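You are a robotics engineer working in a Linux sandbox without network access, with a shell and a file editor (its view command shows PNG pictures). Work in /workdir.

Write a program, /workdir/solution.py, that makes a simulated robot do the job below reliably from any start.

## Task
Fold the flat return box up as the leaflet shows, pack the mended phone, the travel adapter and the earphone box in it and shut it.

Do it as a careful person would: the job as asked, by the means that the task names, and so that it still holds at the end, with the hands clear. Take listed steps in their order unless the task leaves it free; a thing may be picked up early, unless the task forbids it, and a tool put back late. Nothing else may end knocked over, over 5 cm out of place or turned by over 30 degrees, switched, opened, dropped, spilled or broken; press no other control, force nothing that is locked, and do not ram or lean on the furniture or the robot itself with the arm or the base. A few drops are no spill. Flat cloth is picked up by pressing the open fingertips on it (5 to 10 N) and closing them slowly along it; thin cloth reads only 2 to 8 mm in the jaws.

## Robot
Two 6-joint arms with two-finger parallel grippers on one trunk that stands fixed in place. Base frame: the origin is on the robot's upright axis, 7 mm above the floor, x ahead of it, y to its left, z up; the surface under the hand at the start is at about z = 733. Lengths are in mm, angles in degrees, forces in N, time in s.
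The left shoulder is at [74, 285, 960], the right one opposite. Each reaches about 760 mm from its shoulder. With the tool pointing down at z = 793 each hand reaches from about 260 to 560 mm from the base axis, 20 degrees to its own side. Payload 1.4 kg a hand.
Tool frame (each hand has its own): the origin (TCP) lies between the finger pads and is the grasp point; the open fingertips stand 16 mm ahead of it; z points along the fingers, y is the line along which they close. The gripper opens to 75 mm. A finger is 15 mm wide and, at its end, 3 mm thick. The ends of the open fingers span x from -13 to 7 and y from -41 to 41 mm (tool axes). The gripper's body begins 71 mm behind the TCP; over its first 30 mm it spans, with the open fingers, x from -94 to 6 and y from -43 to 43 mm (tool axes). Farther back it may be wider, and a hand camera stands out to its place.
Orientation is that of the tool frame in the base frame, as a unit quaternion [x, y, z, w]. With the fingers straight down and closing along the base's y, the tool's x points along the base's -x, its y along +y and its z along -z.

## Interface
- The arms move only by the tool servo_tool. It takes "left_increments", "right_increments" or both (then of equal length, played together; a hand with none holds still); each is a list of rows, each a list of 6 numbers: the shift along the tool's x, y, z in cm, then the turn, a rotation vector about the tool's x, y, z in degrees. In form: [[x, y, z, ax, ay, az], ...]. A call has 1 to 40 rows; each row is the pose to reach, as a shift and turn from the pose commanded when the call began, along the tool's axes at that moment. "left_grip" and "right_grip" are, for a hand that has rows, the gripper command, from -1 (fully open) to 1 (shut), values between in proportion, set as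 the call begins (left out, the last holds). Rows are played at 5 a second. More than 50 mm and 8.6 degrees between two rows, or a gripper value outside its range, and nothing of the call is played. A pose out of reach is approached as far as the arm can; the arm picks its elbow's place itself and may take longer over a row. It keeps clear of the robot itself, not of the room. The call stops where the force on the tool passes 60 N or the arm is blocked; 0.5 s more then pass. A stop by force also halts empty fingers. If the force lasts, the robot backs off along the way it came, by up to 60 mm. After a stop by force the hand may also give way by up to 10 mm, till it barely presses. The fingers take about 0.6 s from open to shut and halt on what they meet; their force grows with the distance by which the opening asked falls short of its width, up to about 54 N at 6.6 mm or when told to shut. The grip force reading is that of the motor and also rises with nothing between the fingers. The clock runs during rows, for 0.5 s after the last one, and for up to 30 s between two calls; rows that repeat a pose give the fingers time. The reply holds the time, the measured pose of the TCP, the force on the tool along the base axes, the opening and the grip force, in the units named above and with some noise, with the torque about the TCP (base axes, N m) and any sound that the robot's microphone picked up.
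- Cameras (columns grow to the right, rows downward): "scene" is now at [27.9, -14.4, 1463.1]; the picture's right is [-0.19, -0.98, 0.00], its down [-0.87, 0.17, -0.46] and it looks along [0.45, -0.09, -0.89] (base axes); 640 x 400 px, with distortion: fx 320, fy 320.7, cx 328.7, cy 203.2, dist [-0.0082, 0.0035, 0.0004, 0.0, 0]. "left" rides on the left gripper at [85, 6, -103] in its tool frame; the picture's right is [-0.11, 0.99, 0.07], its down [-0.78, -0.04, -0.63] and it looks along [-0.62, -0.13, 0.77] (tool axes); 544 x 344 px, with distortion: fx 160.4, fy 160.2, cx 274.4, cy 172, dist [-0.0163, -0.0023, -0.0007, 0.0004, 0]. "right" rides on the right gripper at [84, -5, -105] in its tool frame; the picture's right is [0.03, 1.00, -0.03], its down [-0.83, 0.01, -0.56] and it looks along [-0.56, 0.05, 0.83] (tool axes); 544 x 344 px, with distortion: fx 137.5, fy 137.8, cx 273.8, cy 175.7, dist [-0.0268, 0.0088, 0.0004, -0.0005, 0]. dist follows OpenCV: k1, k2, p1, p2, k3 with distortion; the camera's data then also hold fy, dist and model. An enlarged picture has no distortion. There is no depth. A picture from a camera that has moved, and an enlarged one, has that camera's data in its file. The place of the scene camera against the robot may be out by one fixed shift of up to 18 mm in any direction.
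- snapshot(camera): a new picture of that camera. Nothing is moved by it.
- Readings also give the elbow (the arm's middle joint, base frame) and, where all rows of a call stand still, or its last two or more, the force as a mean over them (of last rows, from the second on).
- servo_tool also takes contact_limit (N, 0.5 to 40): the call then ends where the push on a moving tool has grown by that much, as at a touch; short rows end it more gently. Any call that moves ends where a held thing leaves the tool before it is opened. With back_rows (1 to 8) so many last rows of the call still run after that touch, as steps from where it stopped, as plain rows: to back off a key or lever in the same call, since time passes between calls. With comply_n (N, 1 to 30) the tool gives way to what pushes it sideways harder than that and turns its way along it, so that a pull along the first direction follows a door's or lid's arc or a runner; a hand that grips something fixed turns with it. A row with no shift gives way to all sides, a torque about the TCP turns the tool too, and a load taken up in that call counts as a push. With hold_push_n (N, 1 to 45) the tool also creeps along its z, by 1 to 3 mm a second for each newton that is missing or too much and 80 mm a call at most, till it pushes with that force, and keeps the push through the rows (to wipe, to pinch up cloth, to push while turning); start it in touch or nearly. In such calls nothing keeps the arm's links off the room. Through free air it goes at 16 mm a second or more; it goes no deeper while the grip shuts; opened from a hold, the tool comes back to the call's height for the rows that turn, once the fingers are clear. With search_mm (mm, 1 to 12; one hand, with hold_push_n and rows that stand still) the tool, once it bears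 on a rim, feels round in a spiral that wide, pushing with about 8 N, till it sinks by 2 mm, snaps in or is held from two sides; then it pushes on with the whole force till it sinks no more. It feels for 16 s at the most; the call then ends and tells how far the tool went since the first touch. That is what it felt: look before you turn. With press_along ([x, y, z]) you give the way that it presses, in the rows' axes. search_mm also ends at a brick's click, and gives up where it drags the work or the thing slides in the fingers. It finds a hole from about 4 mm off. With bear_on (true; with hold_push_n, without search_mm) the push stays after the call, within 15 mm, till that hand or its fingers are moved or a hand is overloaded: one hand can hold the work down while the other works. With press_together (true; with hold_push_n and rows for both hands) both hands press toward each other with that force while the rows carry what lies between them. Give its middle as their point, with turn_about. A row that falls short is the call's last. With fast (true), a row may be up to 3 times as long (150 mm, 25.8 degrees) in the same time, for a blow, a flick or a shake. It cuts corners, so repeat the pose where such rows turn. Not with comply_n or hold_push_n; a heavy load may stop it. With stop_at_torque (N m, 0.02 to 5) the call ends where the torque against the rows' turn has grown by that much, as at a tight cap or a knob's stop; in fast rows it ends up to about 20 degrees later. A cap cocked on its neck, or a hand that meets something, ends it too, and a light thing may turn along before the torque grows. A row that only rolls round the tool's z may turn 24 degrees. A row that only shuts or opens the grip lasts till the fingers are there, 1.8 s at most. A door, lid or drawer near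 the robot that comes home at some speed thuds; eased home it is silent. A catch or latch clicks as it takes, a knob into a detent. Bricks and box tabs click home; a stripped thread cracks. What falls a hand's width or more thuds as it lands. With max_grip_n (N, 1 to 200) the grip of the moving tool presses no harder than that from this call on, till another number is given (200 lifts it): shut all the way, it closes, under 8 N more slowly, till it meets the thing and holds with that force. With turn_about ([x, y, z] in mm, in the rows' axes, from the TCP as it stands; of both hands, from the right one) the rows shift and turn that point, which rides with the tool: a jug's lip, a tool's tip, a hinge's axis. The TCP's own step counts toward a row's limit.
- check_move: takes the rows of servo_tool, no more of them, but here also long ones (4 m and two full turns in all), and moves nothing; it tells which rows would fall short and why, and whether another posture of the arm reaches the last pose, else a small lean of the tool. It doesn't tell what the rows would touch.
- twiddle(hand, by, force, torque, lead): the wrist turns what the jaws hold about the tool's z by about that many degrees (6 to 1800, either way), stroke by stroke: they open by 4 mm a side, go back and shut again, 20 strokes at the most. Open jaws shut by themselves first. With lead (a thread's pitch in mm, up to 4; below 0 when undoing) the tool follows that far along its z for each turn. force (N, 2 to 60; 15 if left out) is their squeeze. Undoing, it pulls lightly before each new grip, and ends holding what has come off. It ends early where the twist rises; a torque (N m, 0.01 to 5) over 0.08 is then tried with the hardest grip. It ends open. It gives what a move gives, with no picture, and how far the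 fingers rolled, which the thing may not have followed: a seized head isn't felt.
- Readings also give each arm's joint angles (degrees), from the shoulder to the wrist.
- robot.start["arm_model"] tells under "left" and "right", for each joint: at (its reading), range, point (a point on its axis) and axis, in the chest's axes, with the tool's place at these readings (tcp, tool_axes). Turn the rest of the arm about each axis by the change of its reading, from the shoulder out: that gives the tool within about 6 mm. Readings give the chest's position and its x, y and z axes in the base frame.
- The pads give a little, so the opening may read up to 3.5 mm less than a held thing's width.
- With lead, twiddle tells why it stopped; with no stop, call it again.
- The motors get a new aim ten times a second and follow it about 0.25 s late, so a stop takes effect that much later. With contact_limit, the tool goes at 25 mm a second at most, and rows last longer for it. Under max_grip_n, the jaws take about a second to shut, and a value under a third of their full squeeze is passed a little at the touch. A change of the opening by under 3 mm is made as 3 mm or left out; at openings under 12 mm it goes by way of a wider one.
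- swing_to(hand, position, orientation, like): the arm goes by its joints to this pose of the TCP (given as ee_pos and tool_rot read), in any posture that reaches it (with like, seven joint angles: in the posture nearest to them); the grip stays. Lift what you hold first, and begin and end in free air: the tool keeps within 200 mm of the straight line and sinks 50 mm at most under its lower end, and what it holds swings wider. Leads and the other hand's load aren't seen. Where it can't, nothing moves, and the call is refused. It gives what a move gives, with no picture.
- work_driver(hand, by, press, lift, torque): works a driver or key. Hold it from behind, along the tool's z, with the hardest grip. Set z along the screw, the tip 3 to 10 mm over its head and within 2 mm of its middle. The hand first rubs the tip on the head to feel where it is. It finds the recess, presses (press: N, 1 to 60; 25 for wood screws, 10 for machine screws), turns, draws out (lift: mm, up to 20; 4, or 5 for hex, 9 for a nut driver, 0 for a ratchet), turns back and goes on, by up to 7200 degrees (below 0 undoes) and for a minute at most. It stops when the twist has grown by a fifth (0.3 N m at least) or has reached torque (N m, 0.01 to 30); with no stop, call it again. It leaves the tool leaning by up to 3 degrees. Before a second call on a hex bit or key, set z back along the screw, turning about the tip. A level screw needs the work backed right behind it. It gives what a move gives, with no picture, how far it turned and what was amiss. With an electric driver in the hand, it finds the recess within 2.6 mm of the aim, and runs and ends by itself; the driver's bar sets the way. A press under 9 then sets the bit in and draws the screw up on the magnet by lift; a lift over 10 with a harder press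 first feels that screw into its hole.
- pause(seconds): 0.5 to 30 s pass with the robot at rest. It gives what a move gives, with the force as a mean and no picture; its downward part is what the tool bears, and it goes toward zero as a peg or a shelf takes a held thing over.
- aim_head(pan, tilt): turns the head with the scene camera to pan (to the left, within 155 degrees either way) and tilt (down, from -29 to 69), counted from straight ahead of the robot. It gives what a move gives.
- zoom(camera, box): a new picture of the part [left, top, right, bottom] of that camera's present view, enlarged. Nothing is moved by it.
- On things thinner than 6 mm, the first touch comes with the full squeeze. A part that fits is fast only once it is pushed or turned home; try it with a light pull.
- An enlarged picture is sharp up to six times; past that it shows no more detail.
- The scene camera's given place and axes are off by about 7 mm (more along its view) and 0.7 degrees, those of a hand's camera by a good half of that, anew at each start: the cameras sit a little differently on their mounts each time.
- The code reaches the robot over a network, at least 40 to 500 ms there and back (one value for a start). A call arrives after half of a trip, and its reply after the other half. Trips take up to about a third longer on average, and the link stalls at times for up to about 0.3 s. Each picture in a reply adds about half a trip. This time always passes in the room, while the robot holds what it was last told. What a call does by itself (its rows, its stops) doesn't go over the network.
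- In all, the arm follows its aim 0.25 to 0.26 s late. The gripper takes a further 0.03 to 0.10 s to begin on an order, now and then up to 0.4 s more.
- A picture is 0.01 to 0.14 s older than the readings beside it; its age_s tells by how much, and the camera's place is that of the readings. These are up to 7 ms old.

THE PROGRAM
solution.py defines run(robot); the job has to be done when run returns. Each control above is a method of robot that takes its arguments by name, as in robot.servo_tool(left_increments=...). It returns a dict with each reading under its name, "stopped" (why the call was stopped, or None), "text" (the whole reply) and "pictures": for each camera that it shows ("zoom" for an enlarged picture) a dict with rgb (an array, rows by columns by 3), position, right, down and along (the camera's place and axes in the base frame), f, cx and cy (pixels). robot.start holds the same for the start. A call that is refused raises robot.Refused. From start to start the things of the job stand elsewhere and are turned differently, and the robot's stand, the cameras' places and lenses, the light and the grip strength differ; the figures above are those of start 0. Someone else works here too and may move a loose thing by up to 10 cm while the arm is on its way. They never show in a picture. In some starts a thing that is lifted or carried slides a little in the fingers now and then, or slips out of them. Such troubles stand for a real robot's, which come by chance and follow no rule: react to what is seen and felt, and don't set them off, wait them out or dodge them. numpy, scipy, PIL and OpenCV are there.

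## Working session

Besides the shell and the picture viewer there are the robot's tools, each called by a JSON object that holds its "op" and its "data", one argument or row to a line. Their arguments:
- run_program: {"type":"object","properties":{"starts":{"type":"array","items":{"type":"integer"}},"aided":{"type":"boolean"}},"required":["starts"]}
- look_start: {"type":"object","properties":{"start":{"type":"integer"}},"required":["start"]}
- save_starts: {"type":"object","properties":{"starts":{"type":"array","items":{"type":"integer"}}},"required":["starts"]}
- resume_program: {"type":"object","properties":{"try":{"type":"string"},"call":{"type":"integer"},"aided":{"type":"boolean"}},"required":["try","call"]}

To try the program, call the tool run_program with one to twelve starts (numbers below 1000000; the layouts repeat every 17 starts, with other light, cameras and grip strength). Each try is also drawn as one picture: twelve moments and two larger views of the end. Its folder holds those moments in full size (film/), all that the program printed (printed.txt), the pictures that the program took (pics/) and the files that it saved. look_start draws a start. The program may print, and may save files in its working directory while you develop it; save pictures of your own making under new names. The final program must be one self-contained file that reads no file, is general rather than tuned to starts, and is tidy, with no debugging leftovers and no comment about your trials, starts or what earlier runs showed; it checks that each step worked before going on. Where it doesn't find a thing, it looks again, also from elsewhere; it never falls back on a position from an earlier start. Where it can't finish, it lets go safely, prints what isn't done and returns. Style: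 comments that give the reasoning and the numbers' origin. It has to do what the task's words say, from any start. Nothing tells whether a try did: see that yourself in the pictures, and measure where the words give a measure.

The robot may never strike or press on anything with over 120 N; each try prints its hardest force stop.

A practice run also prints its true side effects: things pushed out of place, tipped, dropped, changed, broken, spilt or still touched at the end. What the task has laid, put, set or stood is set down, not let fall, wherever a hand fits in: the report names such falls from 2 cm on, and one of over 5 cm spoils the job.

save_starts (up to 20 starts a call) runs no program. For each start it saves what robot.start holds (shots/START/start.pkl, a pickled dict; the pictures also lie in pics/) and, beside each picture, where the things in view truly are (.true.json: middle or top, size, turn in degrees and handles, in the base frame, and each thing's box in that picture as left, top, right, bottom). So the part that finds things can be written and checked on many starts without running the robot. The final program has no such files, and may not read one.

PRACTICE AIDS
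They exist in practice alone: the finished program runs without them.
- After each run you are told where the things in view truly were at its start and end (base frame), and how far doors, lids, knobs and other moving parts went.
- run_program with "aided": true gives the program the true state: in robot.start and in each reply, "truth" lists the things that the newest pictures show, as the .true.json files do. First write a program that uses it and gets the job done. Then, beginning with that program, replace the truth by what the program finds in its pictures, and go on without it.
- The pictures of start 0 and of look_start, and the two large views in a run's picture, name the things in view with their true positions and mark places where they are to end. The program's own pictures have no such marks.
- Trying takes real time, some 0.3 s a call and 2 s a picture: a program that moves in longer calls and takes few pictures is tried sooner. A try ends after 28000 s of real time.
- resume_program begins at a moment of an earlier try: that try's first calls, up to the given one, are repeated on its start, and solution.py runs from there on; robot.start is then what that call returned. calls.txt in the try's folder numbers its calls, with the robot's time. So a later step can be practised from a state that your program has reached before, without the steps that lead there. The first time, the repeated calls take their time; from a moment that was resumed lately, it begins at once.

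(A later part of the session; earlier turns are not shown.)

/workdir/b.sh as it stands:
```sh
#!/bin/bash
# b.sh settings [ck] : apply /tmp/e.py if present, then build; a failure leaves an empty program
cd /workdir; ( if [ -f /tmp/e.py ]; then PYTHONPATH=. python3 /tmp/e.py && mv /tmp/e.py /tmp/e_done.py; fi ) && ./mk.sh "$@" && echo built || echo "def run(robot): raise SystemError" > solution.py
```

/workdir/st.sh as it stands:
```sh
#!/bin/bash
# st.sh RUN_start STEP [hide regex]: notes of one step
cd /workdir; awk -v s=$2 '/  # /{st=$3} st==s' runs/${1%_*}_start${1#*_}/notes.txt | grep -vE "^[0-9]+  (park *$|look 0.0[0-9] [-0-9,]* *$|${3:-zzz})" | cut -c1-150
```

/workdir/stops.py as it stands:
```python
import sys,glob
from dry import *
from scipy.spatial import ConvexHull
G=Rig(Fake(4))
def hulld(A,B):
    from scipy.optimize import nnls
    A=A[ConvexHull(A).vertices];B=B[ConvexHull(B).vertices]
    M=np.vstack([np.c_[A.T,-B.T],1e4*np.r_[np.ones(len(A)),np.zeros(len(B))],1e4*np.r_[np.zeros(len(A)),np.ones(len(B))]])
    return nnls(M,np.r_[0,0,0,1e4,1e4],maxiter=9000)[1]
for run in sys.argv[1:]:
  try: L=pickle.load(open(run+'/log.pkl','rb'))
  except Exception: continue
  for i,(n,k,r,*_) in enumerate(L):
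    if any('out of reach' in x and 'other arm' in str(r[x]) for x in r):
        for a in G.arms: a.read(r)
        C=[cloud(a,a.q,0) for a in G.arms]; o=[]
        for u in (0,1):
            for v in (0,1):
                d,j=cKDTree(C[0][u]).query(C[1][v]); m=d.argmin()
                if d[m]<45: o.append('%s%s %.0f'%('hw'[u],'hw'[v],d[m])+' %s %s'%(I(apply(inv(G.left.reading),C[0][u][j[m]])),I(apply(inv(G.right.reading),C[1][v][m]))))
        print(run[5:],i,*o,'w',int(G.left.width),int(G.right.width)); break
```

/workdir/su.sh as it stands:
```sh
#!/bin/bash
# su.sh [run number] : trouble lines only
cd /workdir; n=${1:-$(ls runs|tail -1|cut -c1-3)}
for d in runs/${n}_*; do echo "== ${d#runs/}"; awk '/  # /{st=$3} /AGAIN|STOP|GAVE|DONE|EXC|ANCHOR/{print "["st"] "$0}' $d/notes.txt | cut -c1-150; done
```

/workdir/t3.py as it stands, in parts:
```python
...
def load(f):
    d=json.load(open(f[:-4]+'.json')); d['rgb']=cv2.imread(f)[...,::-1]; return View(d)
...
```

{"op": "run_program", "data": {
  "starts": [34,35,36,37,39,40],
  "aided": true
}}

```text
start 34: the program ran to its end; ended at 685 s after 284 calls; force stops 1, the hardest at 60 N; side effects: none; picture: runs/084_start34/film.png
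truly, at the start (base frame, mm): flat return box middle [382.0, 5.0, 735.0], turned -134.0 degrees; mended phone middle [324.0, 227.0, 742.0], turned 143.0 degrees; flat return box inside top [383.0, 4.0, 736.0], turned -134.0 degrees; travel adapter middle [528.0, -341.0, 745.0], turned 60.0 degrees; earphone box middle [386.0, -300.0, 743.0], turned -143.0 degrees; flat return box right front ear middle [232.0, -11.0, 735.0], turned to -0.0 degrees (shut 90.0, open 0.0); flat return box front wall middle [313.0, 72.0, 735.0], turned to -0.0 degrees (shut 90.0, open 0.0); flat return box wall top middle [293.0, 91.0, 735.0], turned to -0.0 degrees (shut 90.0, open 0.0); flat return box inner wall middle [273.0, 110.0, 735.0], turned to -0.0 degrees (shut 90.0, open 0.0); flat return box right side middle [302.0, -79.0, 735.0], turned to 0.0 degrees (shut 90.0, open 0.0); flat return box left front ear middle [393.0, 156.0, 735.0], turned to -0.0 degrees (shut 90.0, open 0.0); flat return box right back ear middle [371.0, -145.0, 735.0], turned to 0.0 degrees (shut 90.0, open 0.0); flat return box back wall middle [452.0, -62.0, 735.0], turned to -0.0 degrees (shut 90.0, open 0.0); flat return box left side middle [463.0, 88.0, 735.0], turned to 0.0 degrees (shut 90.0, open 0.0); flat return box right lid wing middle [446.0, -203.0, 735.0], turned to 0.0 degrees (shut 90.0, open 0.0); flat return box left back ear middle [532.0, 22.0, 735.0], turned to 0.0 degrees (shut 90.0, open 0.0)
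truly, at the end (base frame, mm): flat return box middle [440.0, 21.0, 735.0], turned -88.0 degrees; mended phone middle [322.0, 227.0, 742.0], turned 141.0 degrees; flat return box inside top [441.0, 21.0, 736.0], turned -88.0 degrees; travel adapter middle [528.0, -341.0, 745.0], turned 60.0 degrees; earphone box middle [386.0, -300.0, 743.0], turned -143.0 degrees; blue charging lead middle [325.0, 347.0, 736.0]; green charging lead middle [322.0, 496.0, 736.0]; narrow green plug middle [410.0, 443.0, 737.0], turned -97.0 degrees; narrow blue plug middle [422.0, 335.0, 737.0], turned -84.0 degrees; wide blue plug middle [438.0, 354.0, 738.0], turned -93.0 degrees; wide green plug middle [440.0, 508.0, 738.0], turned -96.0 degrees; flat return box left front ear middle [368.0, 81.0, 759.0], turned to 87.1 degrees (shut 90.0, open 0.0); flat return box left side middle [437.0, 112.0, 760.0], turned to 90.2 degrees (shut 90.0, open 0.0); charger switch middle [545.0, 575.0, 796.0], slid to 0.0 (shut 0.0, open 14.0); flat return box right front ear middle [372.0, -44.0, 759.0], turned to 87.4 degrees (shut 90.0, open 0.0); flat return box right side middle [442.0, -71.0, 760.0], turned to 90.1 degrees (shut 90.0, open 0.0)
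truly, parts that move: flat return box right front ear turns from 90 (shut) to 0 (open) degrees: -0 at the start, -76.1 to 149.6 on the way, 87.4 at the end; flat return box front wall turns from 90 (shut) to 0 (open) degrees: -0 at the start, -0 to 90.6 on the way, 36.9 at the end; flat return box wall top turns from 90 (shut) to 0 (open) degrees: -0 at the start, -0.1 to 98.4 on the way, 56.9 at the end; flat return box inner wall turns from 90 (shut) to 0 (open) degrees: -0 at the start, -0 to 83.5 on the way, 48.1 at the end; flat return box right side turns from 90 (shut) to 0 (open) degrees: 0 at the start, 0 to 160.3 on the way, 90.1 at the end; flat return box left front ear turns from 90 (shut) to 0 (open) degrees: -0 at the start, -76.1 to 149.2 on the way, 87.1 at the end; flat return box right back ear turns from 90 (shut) to 0 (open) degrees: 0 at the start, -76 to 150.7 on the way, 88 at the end; flat return box back wall turns from 90 (shut) to 0 (open) degrees: -0 at the start, -2.6 to -0 on the way, -0.1 at the end

start 35: the program ran to its end; ended at 341 s after 130 calls; force stops 0; side effects: none; picture: runs/084_start35/film.png
truly, at the start (base frame, mm): flat return box middle [310.0, -123.0, 737.0], turned -98.0 degrees; mended phone middle [352.0, 131.0, 744.0], turned 75.0 degrees; flat return box inside top [312.0, -123.0, 738.0], turned -98.0 degrees; travel adapter middle [547.0, -345.0, 746.0], turned -109.0 degrees; earphone box middle [257.0, -358.0, 746.0], turned -44.0 degrees; flat return box left front ear middle [230.0, 6.0, 737.0], turned to -0.0 degrees (shut 90.0, open 0.0); flat return box left side middle [327.0, -8.0, 737.0], turned to 0.0 degrees (shut 90.0, open 0.0); flat return box front wall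 middle [215.0, -109.0, 737.0], turned to -0.0 degrees (shut 90.0, open 0.0); flat return box right side middle [293.0, -238.0, 737.0], turned to 0.0 degrees (shut 90.0, open 0.0); flat return box wall top middle [187.0, -105.0, 737.0], turned to -0.0 degrees (shut 90.0, open 0.0); flat return box left back ear middle [421.0, -22.0, 737.0], turned to 0.0 degrees (shut 90.0, open 0.0); flat return box inner wall middle [160.0, -102.0, 737.0], turned to -0.0 degrees (shut 90.0, open 0.0); flat return box right front ear middle [197.0, -224.0, 737.0], turned to -0.0 degrees (shut 90.0, open 0.0); flat return box right back ear middle [388.0, -252.0, 737.0], turned to 0.0 degrees (shut 90.0, open 0.0); flat return box back wall middle [405.0, -137.0, 737.0], turned to -0.0 degrees (shut 90.0, open 0.0); flat return box right lid wing middle [483.0, -255.0, 737.0], turned to 0.0 degrees (shut 90.0, open 0.0)
truly, at the end (base frame, mm): flat return box middle [428.0, -72.0, 737.0], turned -90.0 degrees; mended phone middle [353.0, 133.0, 744.0], turned 76.0 degrees; flat return box inside top [429.0, -72.0, 738.0], turned -90.0 degrees; travel adapter middle [547.0, -345.0, 746.0], turned -109.0 degrees; earphone box middle [257.0, -358.0, 746.0], turned -44.0 degrees; green charging lead middle [382.0, 336.0, 737.0]; blue charging lead middle [385.0, 324.0, 739.0]; flat return box right front ear middle [337.0, -182.0, 761.0], turned to -39.0 degrees (shut 90.0, open 0.0); wide green plug middle [443.0, 429.0, 740.0], turned -65.0 degrees; wide blue plug middle [470.0, 318.0, 740.0], turned -158.0 degrees; flat return box right side middle [428.0, -163.0, 761.0], turned to 89.7 degrees (shut 90.0, open 0.0); narrow blue plug middle [464.0, 222.0, 739.0], turned -136.0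 degrees; narrow green plug middle [508.0, 314.0, 739.0], turned -57.0 degrees; flat return box inner wall middle [276.0, -71.0, 737.0], turned to 0.0 degrees (shut 90.0, open 0.0); flat return box wall top middle [303.0, -71.0, 737.0], turned to -0.0 degrees (shut 90.0, open 0.0); flat return box front wall middle [331.0, -71.0, 737.0], turned to 0.0 degrees (shut 90.0, open 0.0)
truly, parts that move: flat return box left front ear turns from 90 (shut) to 0 (open) degrees: -0 at the start, -74.6 to 0.2 on the way, -37.2 at the end; flat return box left side turns from 90 (shut) to 0 (open) degrees: 0 at the start, 0 to 159.9 on the way, 88.8 at the end; flat return box front wall turns from 90 (shut) to 0 (open) degrees: -0 at the start, -0 to 0.1 on the way, 0 at the end; flat return box right side turns from 90 (shut) to 0 (open) degrees: 0 at the start, 0 to 160.1 on the way, 89.7 at the end; flat return box wall top turns from 90 (shut) to 0 (open) degrees: -0 at the start, -0 to -0 on the way, -0 at the end; flat return box left back ear turns from 90 (shut) to 0 (open) degrees: 0 at the start, -74.5 to 0 on the way, -37.3 at the end; flat return box inner wall turns from 90 (shut) to 0 (open) degrees: -0 at the start, -0 to -0 on the way, 0 at the end; flat return box right front ear turns from 90 (shut) to 0 (open) degrees: -0 at the start, -75.6 to 0.1 on the way, -39 at the end

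start 36: the program ran to its end; ended at 756 s after 304 calls; force stops 0; side effects: pb box on the floor; picture: runs/084_start36/film.png
truly, at the start (base frame, mm): flat return box middle [473.0, -197.0, 738.0], turned -112.0 degrees; mended phone middle [441.0, 160.0, 746.0], turned -11.0 degrees; flat return box inside top [474.0, -197.0, 740.0], turned -112.0 degrees; travel adapter middle [414.0, -424.0, 747.0], turned -8.0 degrees; earphone box middle [538.0, -420.0, 748.0], turned 22.0 degrees; flat return box right front ear middle [339.0, -269.0, 738.0], turned to -0.0 degrees (shut 90.0, open 0.0); flat return box inner wall middle [332.0, -141.0, 738.0], turned to -0.0 degrees (shut 90.0, open 0.0); flat return box wall top middle [357.0, -151.0, 738.0], turned to -0.0 degrees (shut 90.0, open 0.0); flat return box front wall middle [383.0, -161.0, 738.0], turned to -0.0 degrees (shut 90.0, open 0.0); flat return box right side middle [430.0, -305.0, 738.0], turned to 0.0 degrees (shut 90.0, open 0.0); flat return box left front ear middle [424.0, -53.0, 738.0], turned to -0.0 degrees (shut 90.0, open 0.0); flat return box right back ear middle [519.0, -340.0, 738.0], turned to 0.0 degrees (shut 90.0, open 0.0); flat return box left side middle [515.0, -89.0, 738.0], turned to 0.0 degrees (shut 90.0, open 0.0); flat return box back wall middle [562.0, -232.0, 738.0], turned to -0.0 degrees (shut 90.0, open 0.0); blue charging lead middle [446.0, 239.0, 739.0]; flat return box right lid wing middle [611.0, -365.0, 738.0], turned to 0.0 degrees (shut 90.0, open 0.0)
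truly, at the end (base frame, mm): flat return box middle [449.0, -155.0, 90.0], turned -26.0 degrees; mended phone middle [440.0, 187.0, 746.0], turned -4.0 degrees; flat return box inside top [451.0, -154.0, 90.0], turned -26.0 degrees; travel adapter middle [414.0, -424.0, 747.0], turned -8.0 degrees; earphone box middle [538.0, -420.0, 748.0], turned 22.0 degrees; green charging lead middle [457.0, 357.0, 739.0]; blue charging lead middle [446.0, 245.0, 739.0]; wide green plug middle [540.0, 412.0, 741.0], turned -90.0 degrees; wide blue plug middle [532.0, 247.0, 741.0], turned -127.0 degrees; narrow green plug middle [576.0, 321.0, 741.0], turned -109.0 degrees; narrow blue plug middle [561.0, 218.0, 741.0], turned -92.0 degrees
truly, parts that move: flat return box right front ear turns from 90 (shut) to 0 (open) degrees: -0 at the start, -76.7 to 150.1 on the way, 86.3 at the end; flat return box inner wall turns from 90 (shut) to 0 (open) degrees: -0 at the start, -0 to 109.4 on the way, 61.7 at the end; flat return box wall top turns from 90 (shut) to 0 (open) degrees: -0 at the start, -0 to 97.8 on the way, 50.5 at the end; flat return box front wall turns from 90 (shut) to 0 (open) degrees: -0 at the start, -0 to 90.6 on the way, 49.8 at the end; flat return box right side turns from 90 (shut) to 0 (open) degrees: 0 at the start, -0.3 to 160.5 on the way, 81.7 at the end; flat return box left front ear turns from 90 (shut) to 0 (open) degrees: -0 at the start, -75 to 152.9 on the way, 88 at the end; flat return box right back ear turns from 90 (shut) to 0 (open) degrees: 0 at the start, -76.7 to 150.2 on the way, 74.6 at the end; flat return box left side turns from 90 (shut) to 0 (open) degrees: 0 at the start, 0 to 160 on the way, 88.3 at the end

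start 37: the program ran to its end; ended at 819 s after 314 calls; force stops 0; side effects: none; picture: runs/084_start37/film.png
truly, at the start (base frame, mm): flat return box middle [366.0, -27.0, 745.0], turned -77.0 degrees; mended phone middle [499.0, 194.0, 753.0], turned 14.0 degrees; flat return box inside top [368.0, -26.0, 747.0], turned -77.0 degrees; travel adapter middle [326.0, -303.0, 755.0], turned 145.0 degrees; earphone box middle [449.0, -251.0, 754.0], turned -85.0 degrees; flat return box left side middle [340.0, 87.0, 745.0], turned to 0.0 degrees (shut 90.0, open 0.0); flat return box right front ear middle [297.0, -162.0, 745.0], turned to -0.0 degrees (shut 90.0, open 0.0); flat return box right side middle [392.0, -140.0, 745.0], turned to 0.0 degrees (shut 90.0, open 0.0); flat return box left front ear middle [245.0, 65.0, 745.0], turned to -0.0 degrees (shut 90.0, open 0.0); flat return box left back ear middle [434.0, 108.0, 745.0], turned to 0.0 degrees (shut 90.0, open 0.0); flat return box front wall middle [272.0, -48.0, 745.0], turned to -0.0 degrees (shut 90.0, open 0.0); flat return box right back ear middle [485.0, -119.0, 745.0], turned to 0.0 degrees (shut 90.0, open 0.0); flat return box wall top middle [245.0, -54.0, 745.0], turned to -0.0 degrees (shut 90.0, open 0.0); flat return box back wall middle [460.0, -5.0, 745.0], turned to -0.0 degrees (shut 90.0, open 0.0); flat return box inner wall middle [218.0, -60.0, 745.0], turned to -0.0 degrees (shut 90.0, open 0.0); flat return box left lid wing middle [528.0, 118.0, 745.0], turned to 0.0 degrees (shut 90.0, open 0.0)
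truly, at the end (base frame, mm): flat return box middle [433.0, 12.0, 745.0], turned -86.0 degrees; mended phone middle [499.0, 186.0, 753.0], turned 19.0 degrees; flat return box inside top [435.0, 12.0, 747.0], turned -86.0 degrees; travel adapter middle [326.0, -303.0, 755.0], turned 145.0 degrees; earphone box middle [449.0, -251.0, 754.0], turned -85.0 degrees; blue charging lead middle [352.0, 411.0, 746.0]; green charging lead middle [324.0, 507.0, 748.0]; narrow green plug middle [396.0, 512.0, 747.0], turned -29.0 degrees; narrow blue plug middle [452.0, 366.0, 747.0], turned -90.0 degrees; wide blue plug middle [461.0, 454.0, 748.0], turned -98.0 degrees; wide green plug middle [440.0, 517.0, 749.0], turned -87.0 degrees; flat return box right front ear middle [369.0, -55.0, 770.0], turned to 89.5 degrees (shut 90.0, open 0.0); flat return box left front ear middle [360.0, 70.0, 770.0], turned to 88.8 degrees (shut 90.0, open 0.0); flat return box left side middle [427.0, 104.0, 770.0], turned to 88.8 degrees (shut 90.0, open 0.0); flat return box right side middle [440.0, -79.0, 770.0], turned to 89.4 degrees (shut 90.0, open 0.0); charger switch middle [547.0, 587.0, 806.0], slid to 0.0 (shut 0.0, open 14.0)
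truly, parts that move: flat return box left side turns from 90 (shut) to 0 (open) degrees: 0 at the start, 0 to 160.3 on the way, 88.8 at the end; flat return box right front ear turns from 90 (shut) to 0 (open) degrees: -0 at the start, -77 to 152.8 on the way, 89.5 at the end; flat return box right side turns from 90 (shut) to 0 (open) degrees: 0 at the start, 0 to 160.5 on the way, 89.4 at the end; flat return box left front ear turns from 90 (shut) to 0 (open) degrees: -0 at the start, -76.3 to 151.2 on the way, 88.8 at the end; flat return box left back ear turns from 90 (shut) to 0 (open) degrees: 0 at the start, -76.3 to 146.1 on the way, 84.9 at the end; flat return box front wall turns from 90 (shut) to 0 (open) degrees: -0 at the start, -0.1 to 90.6 on the way, 13.9 at the end; flat return box right back ear turns from 90 (shut) to 0 (open) degrees: 0 at the start, -77 to 147.9 on the way, 85.9 at the end; flat return box wall top turns from 90 (shut) to 0 (open) degrees: -0 at the start, -0 to 101.1 on the way, 56.6 at the end

start 39: the program ran to its end; ended at 724 s after 307 calls; force stops 0; side effects: none; picture: runs/084_start39/film.png
truly, at the start (base frame, mm): flat return box middle [364.0, 8.0, 745.0], turned -112.0 degrees; mended phone middle [567.0, 168.0, 752.0], turned 152.0 degrees; flat return box inside top [366.0, 7.0, 746.0], turned -112.0 degrees; travel adapter middle [549.0, -271.0, 755.0], turned -110.0 degrees; earphone box middle [350.0, -296.0, 753.0], turned 165.0 degrees; flat return box wall top middle [249.0, 55.0, 745.0], turned to -0.0 degrees (shut 90.0, open 0.0); flat return box inner wall middle [224.0, 66.0, 745.0], turned to -0.0 degrees (shut 90.0, open 0.0); flat return box front wall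 middle [275.0, 45.0, 745.0], turned to -0.0 degrees (shut 90.0, open 0.0); flat return box left front ear middle [318.0, 152.0, 745.0], turned to -0.0 degrees (shut 90.0, open 0.0); flat return box right back ear middle [409.0, -135.0, 745.0], turned to 0.0 degrees (shut 90.0, open 0.0); flat return box right side middle [320.0, -99.0, 745.0], turned to 0.0 degrees (shut 90.0, open 0.0); flat return box left side middle [408.0, 116.0, 745.0], turned to 0.0 degrees (shut 90.0, open 0.0); flat return box right front ear middle [230.0, -62.0, 745.0], turned to -0.0 degrees (shut 90.0, open 0.0); flat return box right lid wing middle [500.0, -162.0, 745.0], turned to 0.0 degrees (shut 90.0, open 0.0); flat return box back wall middle [453.0, -28.0, 745.0], turned to -0.0 degrees (shut 90.0, open 0.0); flat return box left back ear middle [497.0, 79.0, 745.0], turned to 0.0 degrees (shut 90.0, open 0.0)
truly, at the end (base frame, mm): flat return box middle [416.0, -18.0, 745.0], turned -88.0 degrees; mended phone middle [567.0, 168.0, 752.0], turned 152.0 degrees; flat return box inside top [418.0, -18.0, 746.0], turned -88.0 degrees; travel adapter middle [549.0, -271.0, 755.0], turned -110.0 degrees; earphone box middle [350.0, -296.0, 753.0], turned 165.0 degrees; blue charging lead middle [345.0, 339.0, 746.0]; green charging lead middle [330.0, 478.0, 746.0]; wide blue plug middle [443.0, 345.0, 748.0], turned -96.0 degrees; narrow green plug middle [435.0, 473.0, 747.0], turned -51.0 degrees; narrow blue plug middle [455.0, 324.0, 747.0], turned -91.0 degrees; wide green plug middle [426.0, 515.0, 748.0], turned -97.0 degrees; flat return box right front ear middle [358.0, -85.0, 770.0], turned to 104.9 degrees (shut 90.0, open 0.0); flat return box right side middle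 [420.0, -111.0, 770.0], turned to 87.8 degrees (shut 90.0, open 0.0); flat return box left side middle [413.0, 79.0, 769.0], turned to 77.4 degrees (shut 90.0, open 0.0); flat return box left front ear middle [346.0, 47.0, 775.0], turned to 89.9 degrees (shut 90.0, open 0.0); flat return box wall top middle [299.0, -23.0, 755.0], turned to 134.2 degrees (shut 90.0, open 0.0)
truly, parts that move: flat return box wall top turns from 90 (shut) to 0 (open) degrees: -0 at the start, -0.1 to 153.1 on the way, 134.2 at the end; flat return box inner wall turns from 90 (shut) to 0 (open) degrees: -0 at the start, -0.7 to 94 on the way, 47.4 at the end; flat return box front wall turns from 90 (shut) to 0 (open) degrees: -0 at the start, -0.6 to 90.6 on the way, 9 at the end; flat return box left front ear turns from 90 (shut) to 0 (open) degrees: -0 at the start, -74.8 to 150.6 on the way, 89.9 at the end; flat return box right back ear turns from 90 (shut) to 0 (open) degrees: 0 at the start, -73.1 to 149.9 on the way, 87.2 at the end; flat return box right side turns from 90 (shut) to 0 (open) degrees: 0 at the start, 0 to 159.5 on the way, 87.8 at the end; flat return box left side turns from 90 (shut) to 0 (open) degrees: 0 at the start, 0 to 159.9 on the way, 77.4 at the end; flat return box right front ear turns from 90 (shut) to 0 (open) degrees: -0 at the start, -73.2 to 151.6 on the way, 104.9 at the end

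start 40: the program ran to its end; ended at 562 s after 232 calls; force stops 0; side effects: none; picture: runs/084_start40/film.png
truly, at the start (base frame, mm): flat return box middle [432.0, -137.0, 743.0], turned -69.0 degrees; mended phone middle [506.0, 188.0, 749.0], turned -26.0 degrees; flat return box inside top [433.0, -136.0, 744.0], turned -69.0 degrees; travel adapter middle [682.0, -329.0, 753.0], turned 2.0 degrees; earphone box middle [479.0, -406.0, 752.0], turned 35.0 degrees; flat return box inner wall middle [290.0, -192.0, 743.0], turned to -0.0 degrees (shut 90.0, open 0.0); flat return box wall top middle [316.0, -182.0, 743.0], turned to -0.0 degrees (shut 90.0, open 0.0); flat return box right front ear middle [383.0, -280.0, 743.0], turned to -0.0 degrees (shut 90.0, open 0.0); flat return box left front ear middle [299.0, -64.0, 743.0], turned to -0.0 degrees (shut 90.0, open 0.0); flat return box front wall middle [342.0, -172.0, 743.0], turned to -0.0 degrees (shut 90.0, open 0.0); flat return box left side middle [390.0, -29.0, 743.0], turned to 0.0 degrees (shut 90.0, open 0.0); flat return box right side middle [474.0, -245.0, 743.0], turned to 0.0 degrees (shut 90.0, open 0.0); flat return box left back ear middle [479.0, 6.0, 743.0], turned to 0.0 degrees (shut 90.0, open 0.0); flat return box right back ear middle [563.0, -211.0, 743.0], turned to 0.0 degrees (shut 90.0, open 0.0); flat return box back wall middle [522.0, -102.0, 743.0], turned to -0.0 degrees (shut 90.0, open 0.0); blue charging lead middle [389.0, 311.0, 745.0]
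truly, at the end (base frame, mm): flat return box middle [155.0, 227.0, 82.0], turned 145.0 degrees; mended phone middle [506.0, 188.0, 749.0], turned -26.0 degrees; travel adapter middle [682.0, -329.0, 753.0], turned 2.0 degrees; earphone box middle [479.0, -406.0, 752.0], turned 35.0 degrees; blue charging lead middle [389.0, 311.0, 745.0]; green charging lead middle [441.0, 388.0, 743.0]; wide blue plug middle [485.0, 333.0, 746.0], turned -92.0 degrees; narrow blue plug middle [498.0, 300.0, 745.0], turned -78.0 degrees; wide green plug middle [495.0, 478.0, 746.0], turned -58.0 degrees; narrow green plug middle [563.0, 410.0, 745.0], turned -56.0 degrees; charger switch middle [634.0, 518.0, 804.0], slid to 0.0 (shut 0.0, open 14.0)
truly, parts that move: flat return box inner wall turns from 90 (shut) to 0 (open) degrees: -0 at the start, -0 to 97.5 on the way, 97.5 at the end; flat return box wall top turns from 90 (shut) to 0 (open) degrees: -0 at the start, -0 to 98.3 on the way, 74 at the end; flat return box right front ear turns from 90 (shut) to 0 (open) degrees: -0 at the start, -74.3 to 150.6 on the way, 89.6 at the end; flat return box left front ear turns from 90 (shut) to 0 (open) degrees: -0 at the start, -77.1 to 148.2 on the way, 89.6 at the end; flat return box front wall turns from 90 (shut) to 0 (open) degrees: -0 at the start, -0 to 90.6 on the way, 89 at the end; flat return box left side turns from 90 (shut) to 0 (open) degrees: 0 at the start, 0 to 160.6 on the way, 89.9 at the end; flat return box right side turns from 90 (shut) to 0 (open) degrees: 0 at the start, 0 to 159.8 on the way, 89.8 at the end; flat return box left back ear turns from 90 (shut) to 0 (open) degrees: 0 at the start, -77 to 150.8 on the way, 87.6 at the end
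```

```bash
cd /workdir && ./su.sh
```

```text
== 084_start34
[7] 192 AGAIN front_up it did not hold
[7] 223 AGAIN front_up it did not hold
[7] 247 STOP stopped in row 1 (right hand): the force on the tool passed its limit at 60 N (the readings are from after the stop); the commanded pose 
[7] 252 AGAIN front_up a move was cut short: stopped in row 1 (right hand): the force on the tool passed its limit at 60 N (the readings are from afte
[7] 283 AGAIN front_up it did not hold
[7] 283 GAVE UP 7 rolling the front wall over
== 084_start35
[3] 106 AGAIN ear_in the right arm cannot reach a pose
[3] 113 AGAIN ear_in the right arm cannot reach a pose
[3] 120 AGAIN ear_in the right arm cannot reach a pose
[3] 127 AGAIN ear_in the right arm cannot reach a pose
[3] 127 GAVE UP 3 folding the right front ear in
== 084_start36
[12] 270 AGAIN flap_in the finger does not pin the card where it should
[12] 283 AGAIN flap_in the box does not look as it should
[12] 292 AGAIN flap_in the box does not look as it should
[12] 301 AGAIN flap_in the box does not look as it should
[12] 301 GAVE UP 12 folding the flap in
== 084_start37
[7] 204 AGAIN front_up it did not hold
[7] 243 AGAIN front_up it did not hold
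[7] 282 AGAIN front_up it did not hold
[7] 313 AGAIN front_up it did not hold
[7] 313 GAVE UP 7 rolling the front wall over
== 084_start39
[7] 205 AGAIN front_up it did not hold
[7] 244 AGAIN front_up it did not hold
[7] 275 AGAIN front_up it did not hold
[7] 306 AGAIN front_up it did not hold
[7] 306 GAVE UP 7 rolling the front wall over
== 084_start40
[7] 189 STOP None ['row 1 (row 1: the arm would meet the other arm; short by 22.0 mm and 0.0 degrees)']
[7] 193 STOP None ['row 3 (row 3: the arm would meet the other arm; short by 16.0 mm and 0.0 degrees)']
[7] 198 AGAIN front_up a move was cut short: out of reach
[7] 211 AGAIN front_up the box does not look as it should
[7] 220 AGAIN front_up the box does not look as it should
[7] 229 AGAIN front_up the box does not look as it should
[7] 229 GAVE UP 7 rolling the front wall over
```

```bash
cd /workdir && for s in 34 37 39; do echo == $s; ./st.sh 084_$s 7 "open|bear|bitten" | awk '{print} /AGAIN/{exit}'; done
```

```text
== 34
142  # 7 front_up 428,-1,3
146  hold r 10,-22,-3 F 2,-4,30 
153  lift l -183,57,8 F -11,0,-1 w13 
160  lift l -183,55,9 F -10,2,-1 w13 top=4 inner=3 
161  lift l -141,58,83 F -4,1,2 w14 front=41 top=14 inner=13 
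163  let go l -162,59,94 F 1,-2,0 w14 front=15 top=-0 inner=0 
165 LOOK! 0.01 0,-2,0 front 10/15 top 10/-0
167  front up l -94,52,76 F -2,0,-1 front=72 top=7 inner=5 ls=90 
168  roll l -97,53,77 F -1,0,-2 w30 front=81 
169  roll l -96,52,76 F -3,2,0 w64 front=90 lfe=90 rfe=90 
170  roll l -86,53,74 F -6,1,2 w64 top=20 inner=12 
171  roll l -73,54,63 F -4,1,3 w64 top=49 
172  roll l -67,54,48 F -4,0,4 w64 top=77 rs=90 
173  roll l -56,57,35 F -3,0,5 w58 top=97 
174  roll l -50,58,28 F -2,0,7 w44 inner=23 
175  roll l -56,57,23 F -4,0,10 w32 inner=42 
176  roll l -60,57,21 F -6,2,10 w22 inner=59 
177  roll l -61,57,22 F -4,0,11 w20 inner=63 
180  above r -69,-51,67 F 0,-1,0 top=89 inner=74 
182  press r -68,-53,48 F 0,0,10 inner=76 
183  press r -69,-53,47 F 0,0,22 
184  press r -73,-56,41 F 0,1,31 top=86 
185  press r -73,-57,39 F 0,1,40 inner=79 
186  pressed r -71,-58,69 F 1,-1,-1 top=83 inner=82 
189  off l -65,53,113 F 0,1,-1 w40 front=52 top=55 inner=47 lfe=87 rfe=88 BOX 13,11,-4 
191  park BOX 13,11,-4 
192 LOOK! 0.01 -1,0,-1 ls 91/90 lfe 90/87 rs 89/90 rfe 89/88 front 53/52 top 63/55 inner 70/47
192 AGAIN front_up it did not hold
== 37
142  # 7 front_up 429,-11,0
147  pinch r 0,-91,29 F 0,0,2 w2 
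148  brought r -1,-92,29 F -2,-2,2 w2 BOX -4,-2,0 
151  park BOX -4,-2,0 
152  look 0.01 1,1,0 ls 93/91 rs 91/92
155  hold r 14,-22,-1 F -2,-7,30 
162  lift l -175,60,7 F -11,1,-1 w13 BOX 6,-5,-1 
169  lift l -168,61,8 F -11,1,-1 w13 top=3 inner=2 BOX 10,-7,-3 
170  lift l -122,59,86 F -4,2,1 w14 front=46 top=13 inner=12 BOX 10,-7,-3 
172  let go l -144,61,97 F 0,-2,0 w14 front=18 top=0 inner=0 BOX 10,-7,-3 
174 LOOK! 0.01 -1,1,0 front 12/18 top 13/0
176  front up l -94,52,73 F -3,1,-2 front=71 top=5 inner=4 
177  roll l -98,53,75 F -2,-1,-3 w30 front=80 
178  roll l -99,53,73 F -2,1,0 w64 front=90 
179  roll l -89,54,73 F -5,1,1 w63 top=14 inner=11 
180  roll l -75,54,63 F -6,-1,3 w64 top=45 
181  roll l -70,55,48 F -6,-1,4 w64 top=77 
182  roll l -66,55,36 F -5,-1,8 w58 top=99 inner=14 
183  roll l -49,58,26 F -1,0,4 w46 inner=22 
185  roll l -55,58,23 F -5,1,11 w31 inner=42 
186  roll l -58,58,22 F -6,1,12 w22 inner=57 
187  roll l -60,58,23 F -4,1,11 w18 top=90 inner=71 
191  above r -69,-50,67 F 0,-1,0 top=74 inner=97 BOX 10,1,0 
193  press r -68,-53,48 F -1,0,12 inner=100 BOX 10,1,0 
194  press r -68,-54,47 F -1,0,23 top=72 BOX 10,1,0 
195  press r -72,-57,41 F -1,-1,30 inner=102 BOX 10,1,0 
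196  press r -72,-58,39 F 0,-2,41 BOX 10,1,0 
197  pressed r -70,-57,69 F 0,0,-1 BOX 10,1,0 
201  off l -57,54,115 F 0,-1,0 w40 front=52 top=57 inner=62 BOX 18,8,-3 
203  park BOX 18,8,-3 
204  look 0.03 2,1,1 ls 91/91 lfe 89/89 rs 91/91 rfe 87/89 front 50/52 top 58/57 inner 63/62
204 AGAIN front_up it did not hold
== 39
142  # 7 front_up 424,-16,0
144  park ls=89 
147  pinch r 0,-94,28 F -1,0,1 w2 
148  brought r -1,-95,28 F -1,1,2 w2 BOX -3,-2,0 
151  park BOX -3,-2,0 
152  look 0.01 1,-1,1 ls 89/89 rs 89/89
155  hold r 11,-20,-2 F 3,-4,26 
162  lift l -175,61,5 F -10,1,-1 w13 BOX 5,-3,-1 
169  lift l -166,67,5 F -9,1,-1 w13 BOX 9,-8,-4 
170  lift l -125,64,81 F -4,1,2 w14 front=42 top=13 inner=12 BOX 9,-9,-4 
172  let go l -147,64,92 F 2,-1,1 w14 front=16 top=-0 inner=0 BOX 9,-9,-4 
174 LOOK! 0.01 -1,0,0 front 11/16 top 10/-0
176  front up l -99,53,72 F -3,1,1 front=64 top=10 inner=7 
177  roll l -99,53,74 F -2,0,-2 w30 front=77 
178  roll l -98,53,74 F -3,2,0 w64 front=89 
179  roll l -86,53,73 F -7,1,2 w64 top=17 inner=12 
180  roll l -73,53,63 F -4,0,3 w64 top=44 
181  roll l -66,54,48 F -4,-1,5 w64 top=72 
182  roll l -59,56,34 F -3,-1,5 w58 top=96 
183  roll l -50,57,26 F -2,-1,5 w44 top=98 inner=23 
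185  roll l -55,58,22 F -3,0,8 w32 inner=39 
187  roll l -59,58,20 F -5,0,9 w21 inner=59 
188  roll l -61,57,21 F -3,0,9 w19 top=94 inner=67 
192  above r -69,-52,67 F 0,0,1 top=87 inner=76 
194  press r -70,-53,50 F 0,-1,12 inner=79 
195  press r -71,-54,48 F 1,-1,22 top=85 
196  press r -76,-57,42 F 2,0,29 inner=81 
197  press r -77,-57,39 F 3,3,39 
198  pressed r -75,-58,69 F -1,0,-1 top=81 inner=86 
202  off l -62,55,112 F 1,0,0 w39 front=52 top=57 inner=51 BOX 16,8,-3 
204  park BOX 16,8,-3 
205 LOOK! 0.01 -1,-1,1 ls 89/89 lfe 82/88 rs 89/89 rfe 93/88 front 53/52 top 48/57 inner 56/51
205 AGAIN front_up it did not hold
```

```bash
cd /workdir && for s in 36 40; do echo == $s; ./st.sh 084_$s 7 "open|bear|bitten|lift|hold|let go|look"| awk '{print} /AGAIN/{n++} n>1{exit}'; done; ./st.sh 084_36 11;  ./st.sh 084_36 12 | head -12
```

```text
== 36
142  # 7 front_up 439,-22,2
144  park ls=89 
147  pinch r 0,-93,28 F -1,0,2 w2 
148  brought r 0,-92,30 F -1,0,2 w2 back=-3 rs=87 
151  park back=-0 
176  front up l -94,54,72 F -3,1,-1 front=70 top=6 inner=5 
177  roll l -98,55,74 F -3,0,-2 w30 front=80 
178  roll l -98,55,74 F -4,2,-1 w64 front=90 rfe=90 
179  roll l -88,55,72 F -7,1,1 w64 top=16 inner=12 
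180  roll l -74,55,60 F -6,1,3 w64 top=51 
181  roll l -65,56,47 F -3,-1,4 w64 top=78 
182  roll l -52,59,30 F -3,0,4 w58 top=94 inner=17 rs=90 
183  roll l -49,61,22 F -2,0,5 w45 top=98 inner=30 
184  roll l -54,62,10 F -2,1,5 w32 inner=53 
185  roll l -57,61,9 F -5,0,5 w25 inner=62 
186  roll l -60,61,11 F -4,-3,4 w18 top=76 inner=92 
189  above r -69,-50,64 F -1,0,0 top=70 inner=109 
191  press r -67,-50,52 F 0,-1,14 
192  press r -68,-51,49 F 1,1,23 
193  press r -71,-53,42 F 0,-1,30 
194  press r -72,-53,40 F 1,1,42 
195  pressed r -71,-54,69 F 0,1,-1 
198  off l -67,60,113 F 0,0,-1 w40 
201 LOOK! 0.01 -1,-1,-1 ls 89/89 lfe 86/90 rs 90/90 rfe 85/90 front 95/90 top 84/70 inner 89/109
== 40
142  # 7 front_up 427,-13,1
147  pinch r -2,-94,26 F 0,0,1 w2 
148  brought r -3,-96,27 F 2,0,4 w2 BOX -4,-13,-1 
151  park BOX -4,-13,-1 
176  front up l -92,54,74 F -3,1,-1 front=72 top=6 inner=4 
177  roll l -97,54,73 F -1,-1,-4 w30 front=80 lfe=89 
178  roll l -98,54,72 F -4,1,-1 w64 front=90 rfe=90 
179  roll l -90,54,72 F -7,1,2 w63 top=15 inner=12 
180  roll l -76,54,60 F -6,1,4 w64 top=51 
181  roll l -71,55,45 F -6,1,6 w64 top=84 
182  roll l -63,55,34 F -5,0,7 w57 top=97 inner=21 
183  roll l -49,56,22 F -3,0,6 w45 inner=29 
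184  roll l -54,56,20 F -6,0,9 w32 inner=44 
185  roll l -58,55,19 F -8,1,7 w22 inner=59 
186  roll l -60,55,19 F -2,-2,7 w20 top=94 inner=66 
189 STOP None ['row 1 (row 1: the arm would meet the other arm; short by 22.0 mm and 0.0 degrees)']
189 AT front_up:1141 roll_front:1284 travel:979 move:758 play:727
193 STOP None ['row 3 (row 3: the arm would meet the other arm; short by 16.0 mm and 0.0 degrees)']
198 AGAIN front_up a move was cut short: out of reach
200  park top=79 inner=89 back=-33 rock=35 BOX -328,424,113 
203  pinch r -1,-97,23 F -1,0,1 top=76 inner=93 BOX -329,424,113 
204  brought r -2,-97,18 F 0,0,0 BOX -255,441,105 
207  park inner=97 back=-35 BOX -255,442,105 
208 LOOK! 1.00 -515,-150,-108 ls 100/90 rs 99/90
209 LOOK! 0.87 -488,-281,-103 ls 100/90 rs 100/90
210 LOOK! 0.85 -486,-289,-102 front 83/89 top 104/74 ls 99/90 lfe 102/90 lbe 63/88 rs 99/90 rfe 125/90 rbe 52/88
210 AT front_up:1135 bring:1063 look:882
211 AGAIN front_up the box does not look as it should
251  # 11 stand_tray 325,-28,0
255  righted l 5,9,6 F 0,3,9 front=51 back=40 rock=0 
259 LOOK! 0.19 -17,1,0 rock 0/0 back 26/40 lid 12/-1 flap -0/0
260 LOOK! 0.14 -17,2,0 rock 0/0 back 24/40 lid 16/-1 flap -0/0
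261 LOOK! 0.01 5,5,-1 front 41/51 top 69/53 inner 65/64 back 41/40 ls 103/88 lfe -4/89 lbe 53/86 lw 93/84 rs 87/88 rfe 3/87 rbe 87/87 rw 85/87 rock 2/
261  # 12 flap_in 329,-23,-2
264  hold r -37,-31,-12 F 0,2,4 back=6 rbe=84 rock=37 BOX -27,-6,2 
265 LOOK! 0.47 16,6,3
266 LOOK! 0.20 -30,3,5
267 LOOK! 0.08 -8,-3,3 front 60/50 top 19/52 inner 36/63 back 31/2 lid 4/-1 flap 64/0 ls 89/88 lfe 10/88 lbe 95/86 lw 73/84 rs 114/85 rfe 100/86 rbe 9
267 AT flap_in:1166 hold:1036
270 AGAIN flap_in the finger does not pin the card where it should
272  park top=50 inner=62 back=-50 rs=82 rbe=75 rock=86 BOX 126,-184,56 heard: thud, thud
275  pinch r -2,-80,26 F 0,0,0 BOX 126,-184,56 
276  brought r -2,-79,24 F 0,0,1 BOX 86,-194,64 
279  park BOX 86,-194,64 
280 LOOK! 0.89 111,171,-65 ls 95/88 rs 100/82
```

```bash
cd /workdir && grep -l "click" runs/*/notes.txt | tr '\n' ' '; ./st.sh 068_21 7 "open|bear|bitten|lift|hold|let go|look" | tail -14; for f in $(grep -l "click" runs/*start4/notes.txt | tail -1); do grep -B8 -A2 -m1 click $f | cut -c1-170; done; python3 - <<'EOF'
import pickle
L=pickle.load(open('runs/084_start36/log.pkl','rb'))
for n,k,r,i in L:
    if i in (189,194,201):
        print(i,[ (t['name'][16:],t.get('centre'),t.get('now'),t.get('size')) for t in r.get('truth',[]) if any(w in t['name'] for w in('wall top','inner','front wall'))])
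EOF
```

```text
runs/030_start4/notes.txt runs/068_start21/notes.txt 230  roll l -47,56,35 F -1,-1,3 w58 top=92 ls=90 
231  roll l -50,56,25 F -3,0,5 w45 top=98 inner=26 lfe=90 
232  roll l -55,56,16 F -3,0,5 w33 inner=48 
233  roll l -58,55,14 F -5,1,5 w24 inner=60 rfe=90 
234  roll l -61,55,15 F -5,0,6 w21 top=91 inner=70 
239  above r -68,-50,68 F 1,1,-1 top=74 inner=106 
241  press r -68,-52,52 F -1,-1,14 top=81 inner=100 heard: click, click
242  press r -68,-53,51 F -1,-1,24 top=84 inner=96 
243  press r -72,-56,44 F 0,-1,30 top=90 inner=90 
244  press r -72,-56,43 F 0,0,41 
245  pressed r -69,-56,72 F 0,0,-1 
249  off l -69,55,113 F 0,1,-1 w40 
251 LOOK! 0.01 0,0,0 ls 90/90 lfe 85/90 rs 89/89 rfe 85/90 front 92/89 top 74/90 inner 100/89
252  end 
[2] front up l -96,57,75 F -3,1,2 w0 fw=38 iw=10 lbe=83 lfe=83 ls=80 rbe=82 rfe=81 rs=81 wt=63  
[13] roll l -64,55,20 F -2,1,9 w10 fw=90 iw=110 lfe=90 ls=88 rfe=90 rs=88 wt=68  
[16] above r -75,-55,59 F -1,0,0 w0 wt=69  
[18] press r -74,-56,50 F -0,-3,17 w0 wt=70  
[19] press r -76,-58,48 F 0,-2,27 w0 iw=103 ls=89 rs=89 wt=77  
[20] press r -78,-60,43 F -2,-2,34 w0 iw=100 wt=80  heard: click, click
[21] press r -78,-61,42 F 2,-1,48 w0 iw=99 wt=81  
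[23] pressed r -83,-63,65 F -0,-1,-1 w0 iw=98 wt=82  
189 [('wall top', [472.0, -25.0, 789.0], 69.6, None), ('front wall', [469.0, -25.0, 763.0], 89.8, None), ('inner wall', [476.0, -25.0, 766.0], 108.6, None)]
194 [('wall top', [472.0, -25.0, 789.0], 69.7, None), ('front wall', [469.0, -25.0, 763.0], 89.8, None), ('inner wall', [476.0, -25.0, 766.0], 108.8, None)]
201 [('wall top', [472.0, -25.0, 789.0], 69.8, None), ('front wall', [469.0, -25.0, 763.0], 89.8, None)]
```

```bash
cd /workdir && python3 stops.py runs/084_start40; ./st.sh 084_40 7 | sed -n 5,16p; ./st.sh 084_35 3 | head -8; grep -c . runs/084_start35/notes.txt; ./b.sh "TRIES=4"; for o in 0,-62 0,50; do OFF=$o python3 dry.py "[1,2,3,4,5,6,7]" 4; done
```

```text
084_start40 188 hh 7 -95,46,-60 -32,46,-60 wh 14 -68,71,-120 -95,46,-80 ww 29 -122,76,-155 -66,37,-151 w 17 0
152  look 0.01 1,0,0 ls 91/90 rs 89/89
155  hold r 13,-26,-4 F 3,-2,29 
160  open l -181,57,3 F -4,2,9 w12 BOX 2,-4,-1 
161  bear l -179,57,3 F -12,1,8 w12 BOX 2,-4,-1 
162  lift l -172,59,7 F -9,2,-1 w13 BOX 5,-7,-4 
164  bitten l -179,60,5 F 2,0,-1 BOX 5,-7,-4 
167  open l -172,59,4 F -3,3,10 w12 BOX 7,-10,-5 
168  bear l -170,59,4 F -13,2,8 w12 BOX 7,-10,-5 
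169  lift l -163,63,8 F -9,2,-2 w13 front=3 top=2 BOX 10,-14,-7 
170  lift l -113,57,87 F -5,1,2 w14 front=49 top=11 inner=10 ls=89 BOX 10,-14,-7 
172  let go l -139,62,96 F 1,-1,0 w14 front=20 top=0 inner=0 BOX 10,-14,-7 
174  look 0.01 0,0,0 front 17/20 top 9/0
103  # 3 ear_in 432,-70,0
103 AT ear_in:1126 fold_ear:1246 travel:979 move:748
106 AGAIN ear_in the right arm cannot reach a pose
109  hold l -28,35,-5 F 2,3,28 
110 AT ear_in:1126 fold_ear:1246 travel:979 move:748
113 AGAIN ear_in the right arm cannot reach a pose
116  hold l -30,35,-7 F 2,3,28 
117 AT ear_in:1126 fold_ear:1246 travel:979 move:748
63
built
layout 4
3 the right arm cannot reach a pose ['ear_in:1126', 'fold_ear:1246', 'travel:979'] ('right', array([ 350., -221.,  834.]), array([  10.,    8.,  131.,   36.,   68., -119.]))
layout 4
  7 above wrists 13
```

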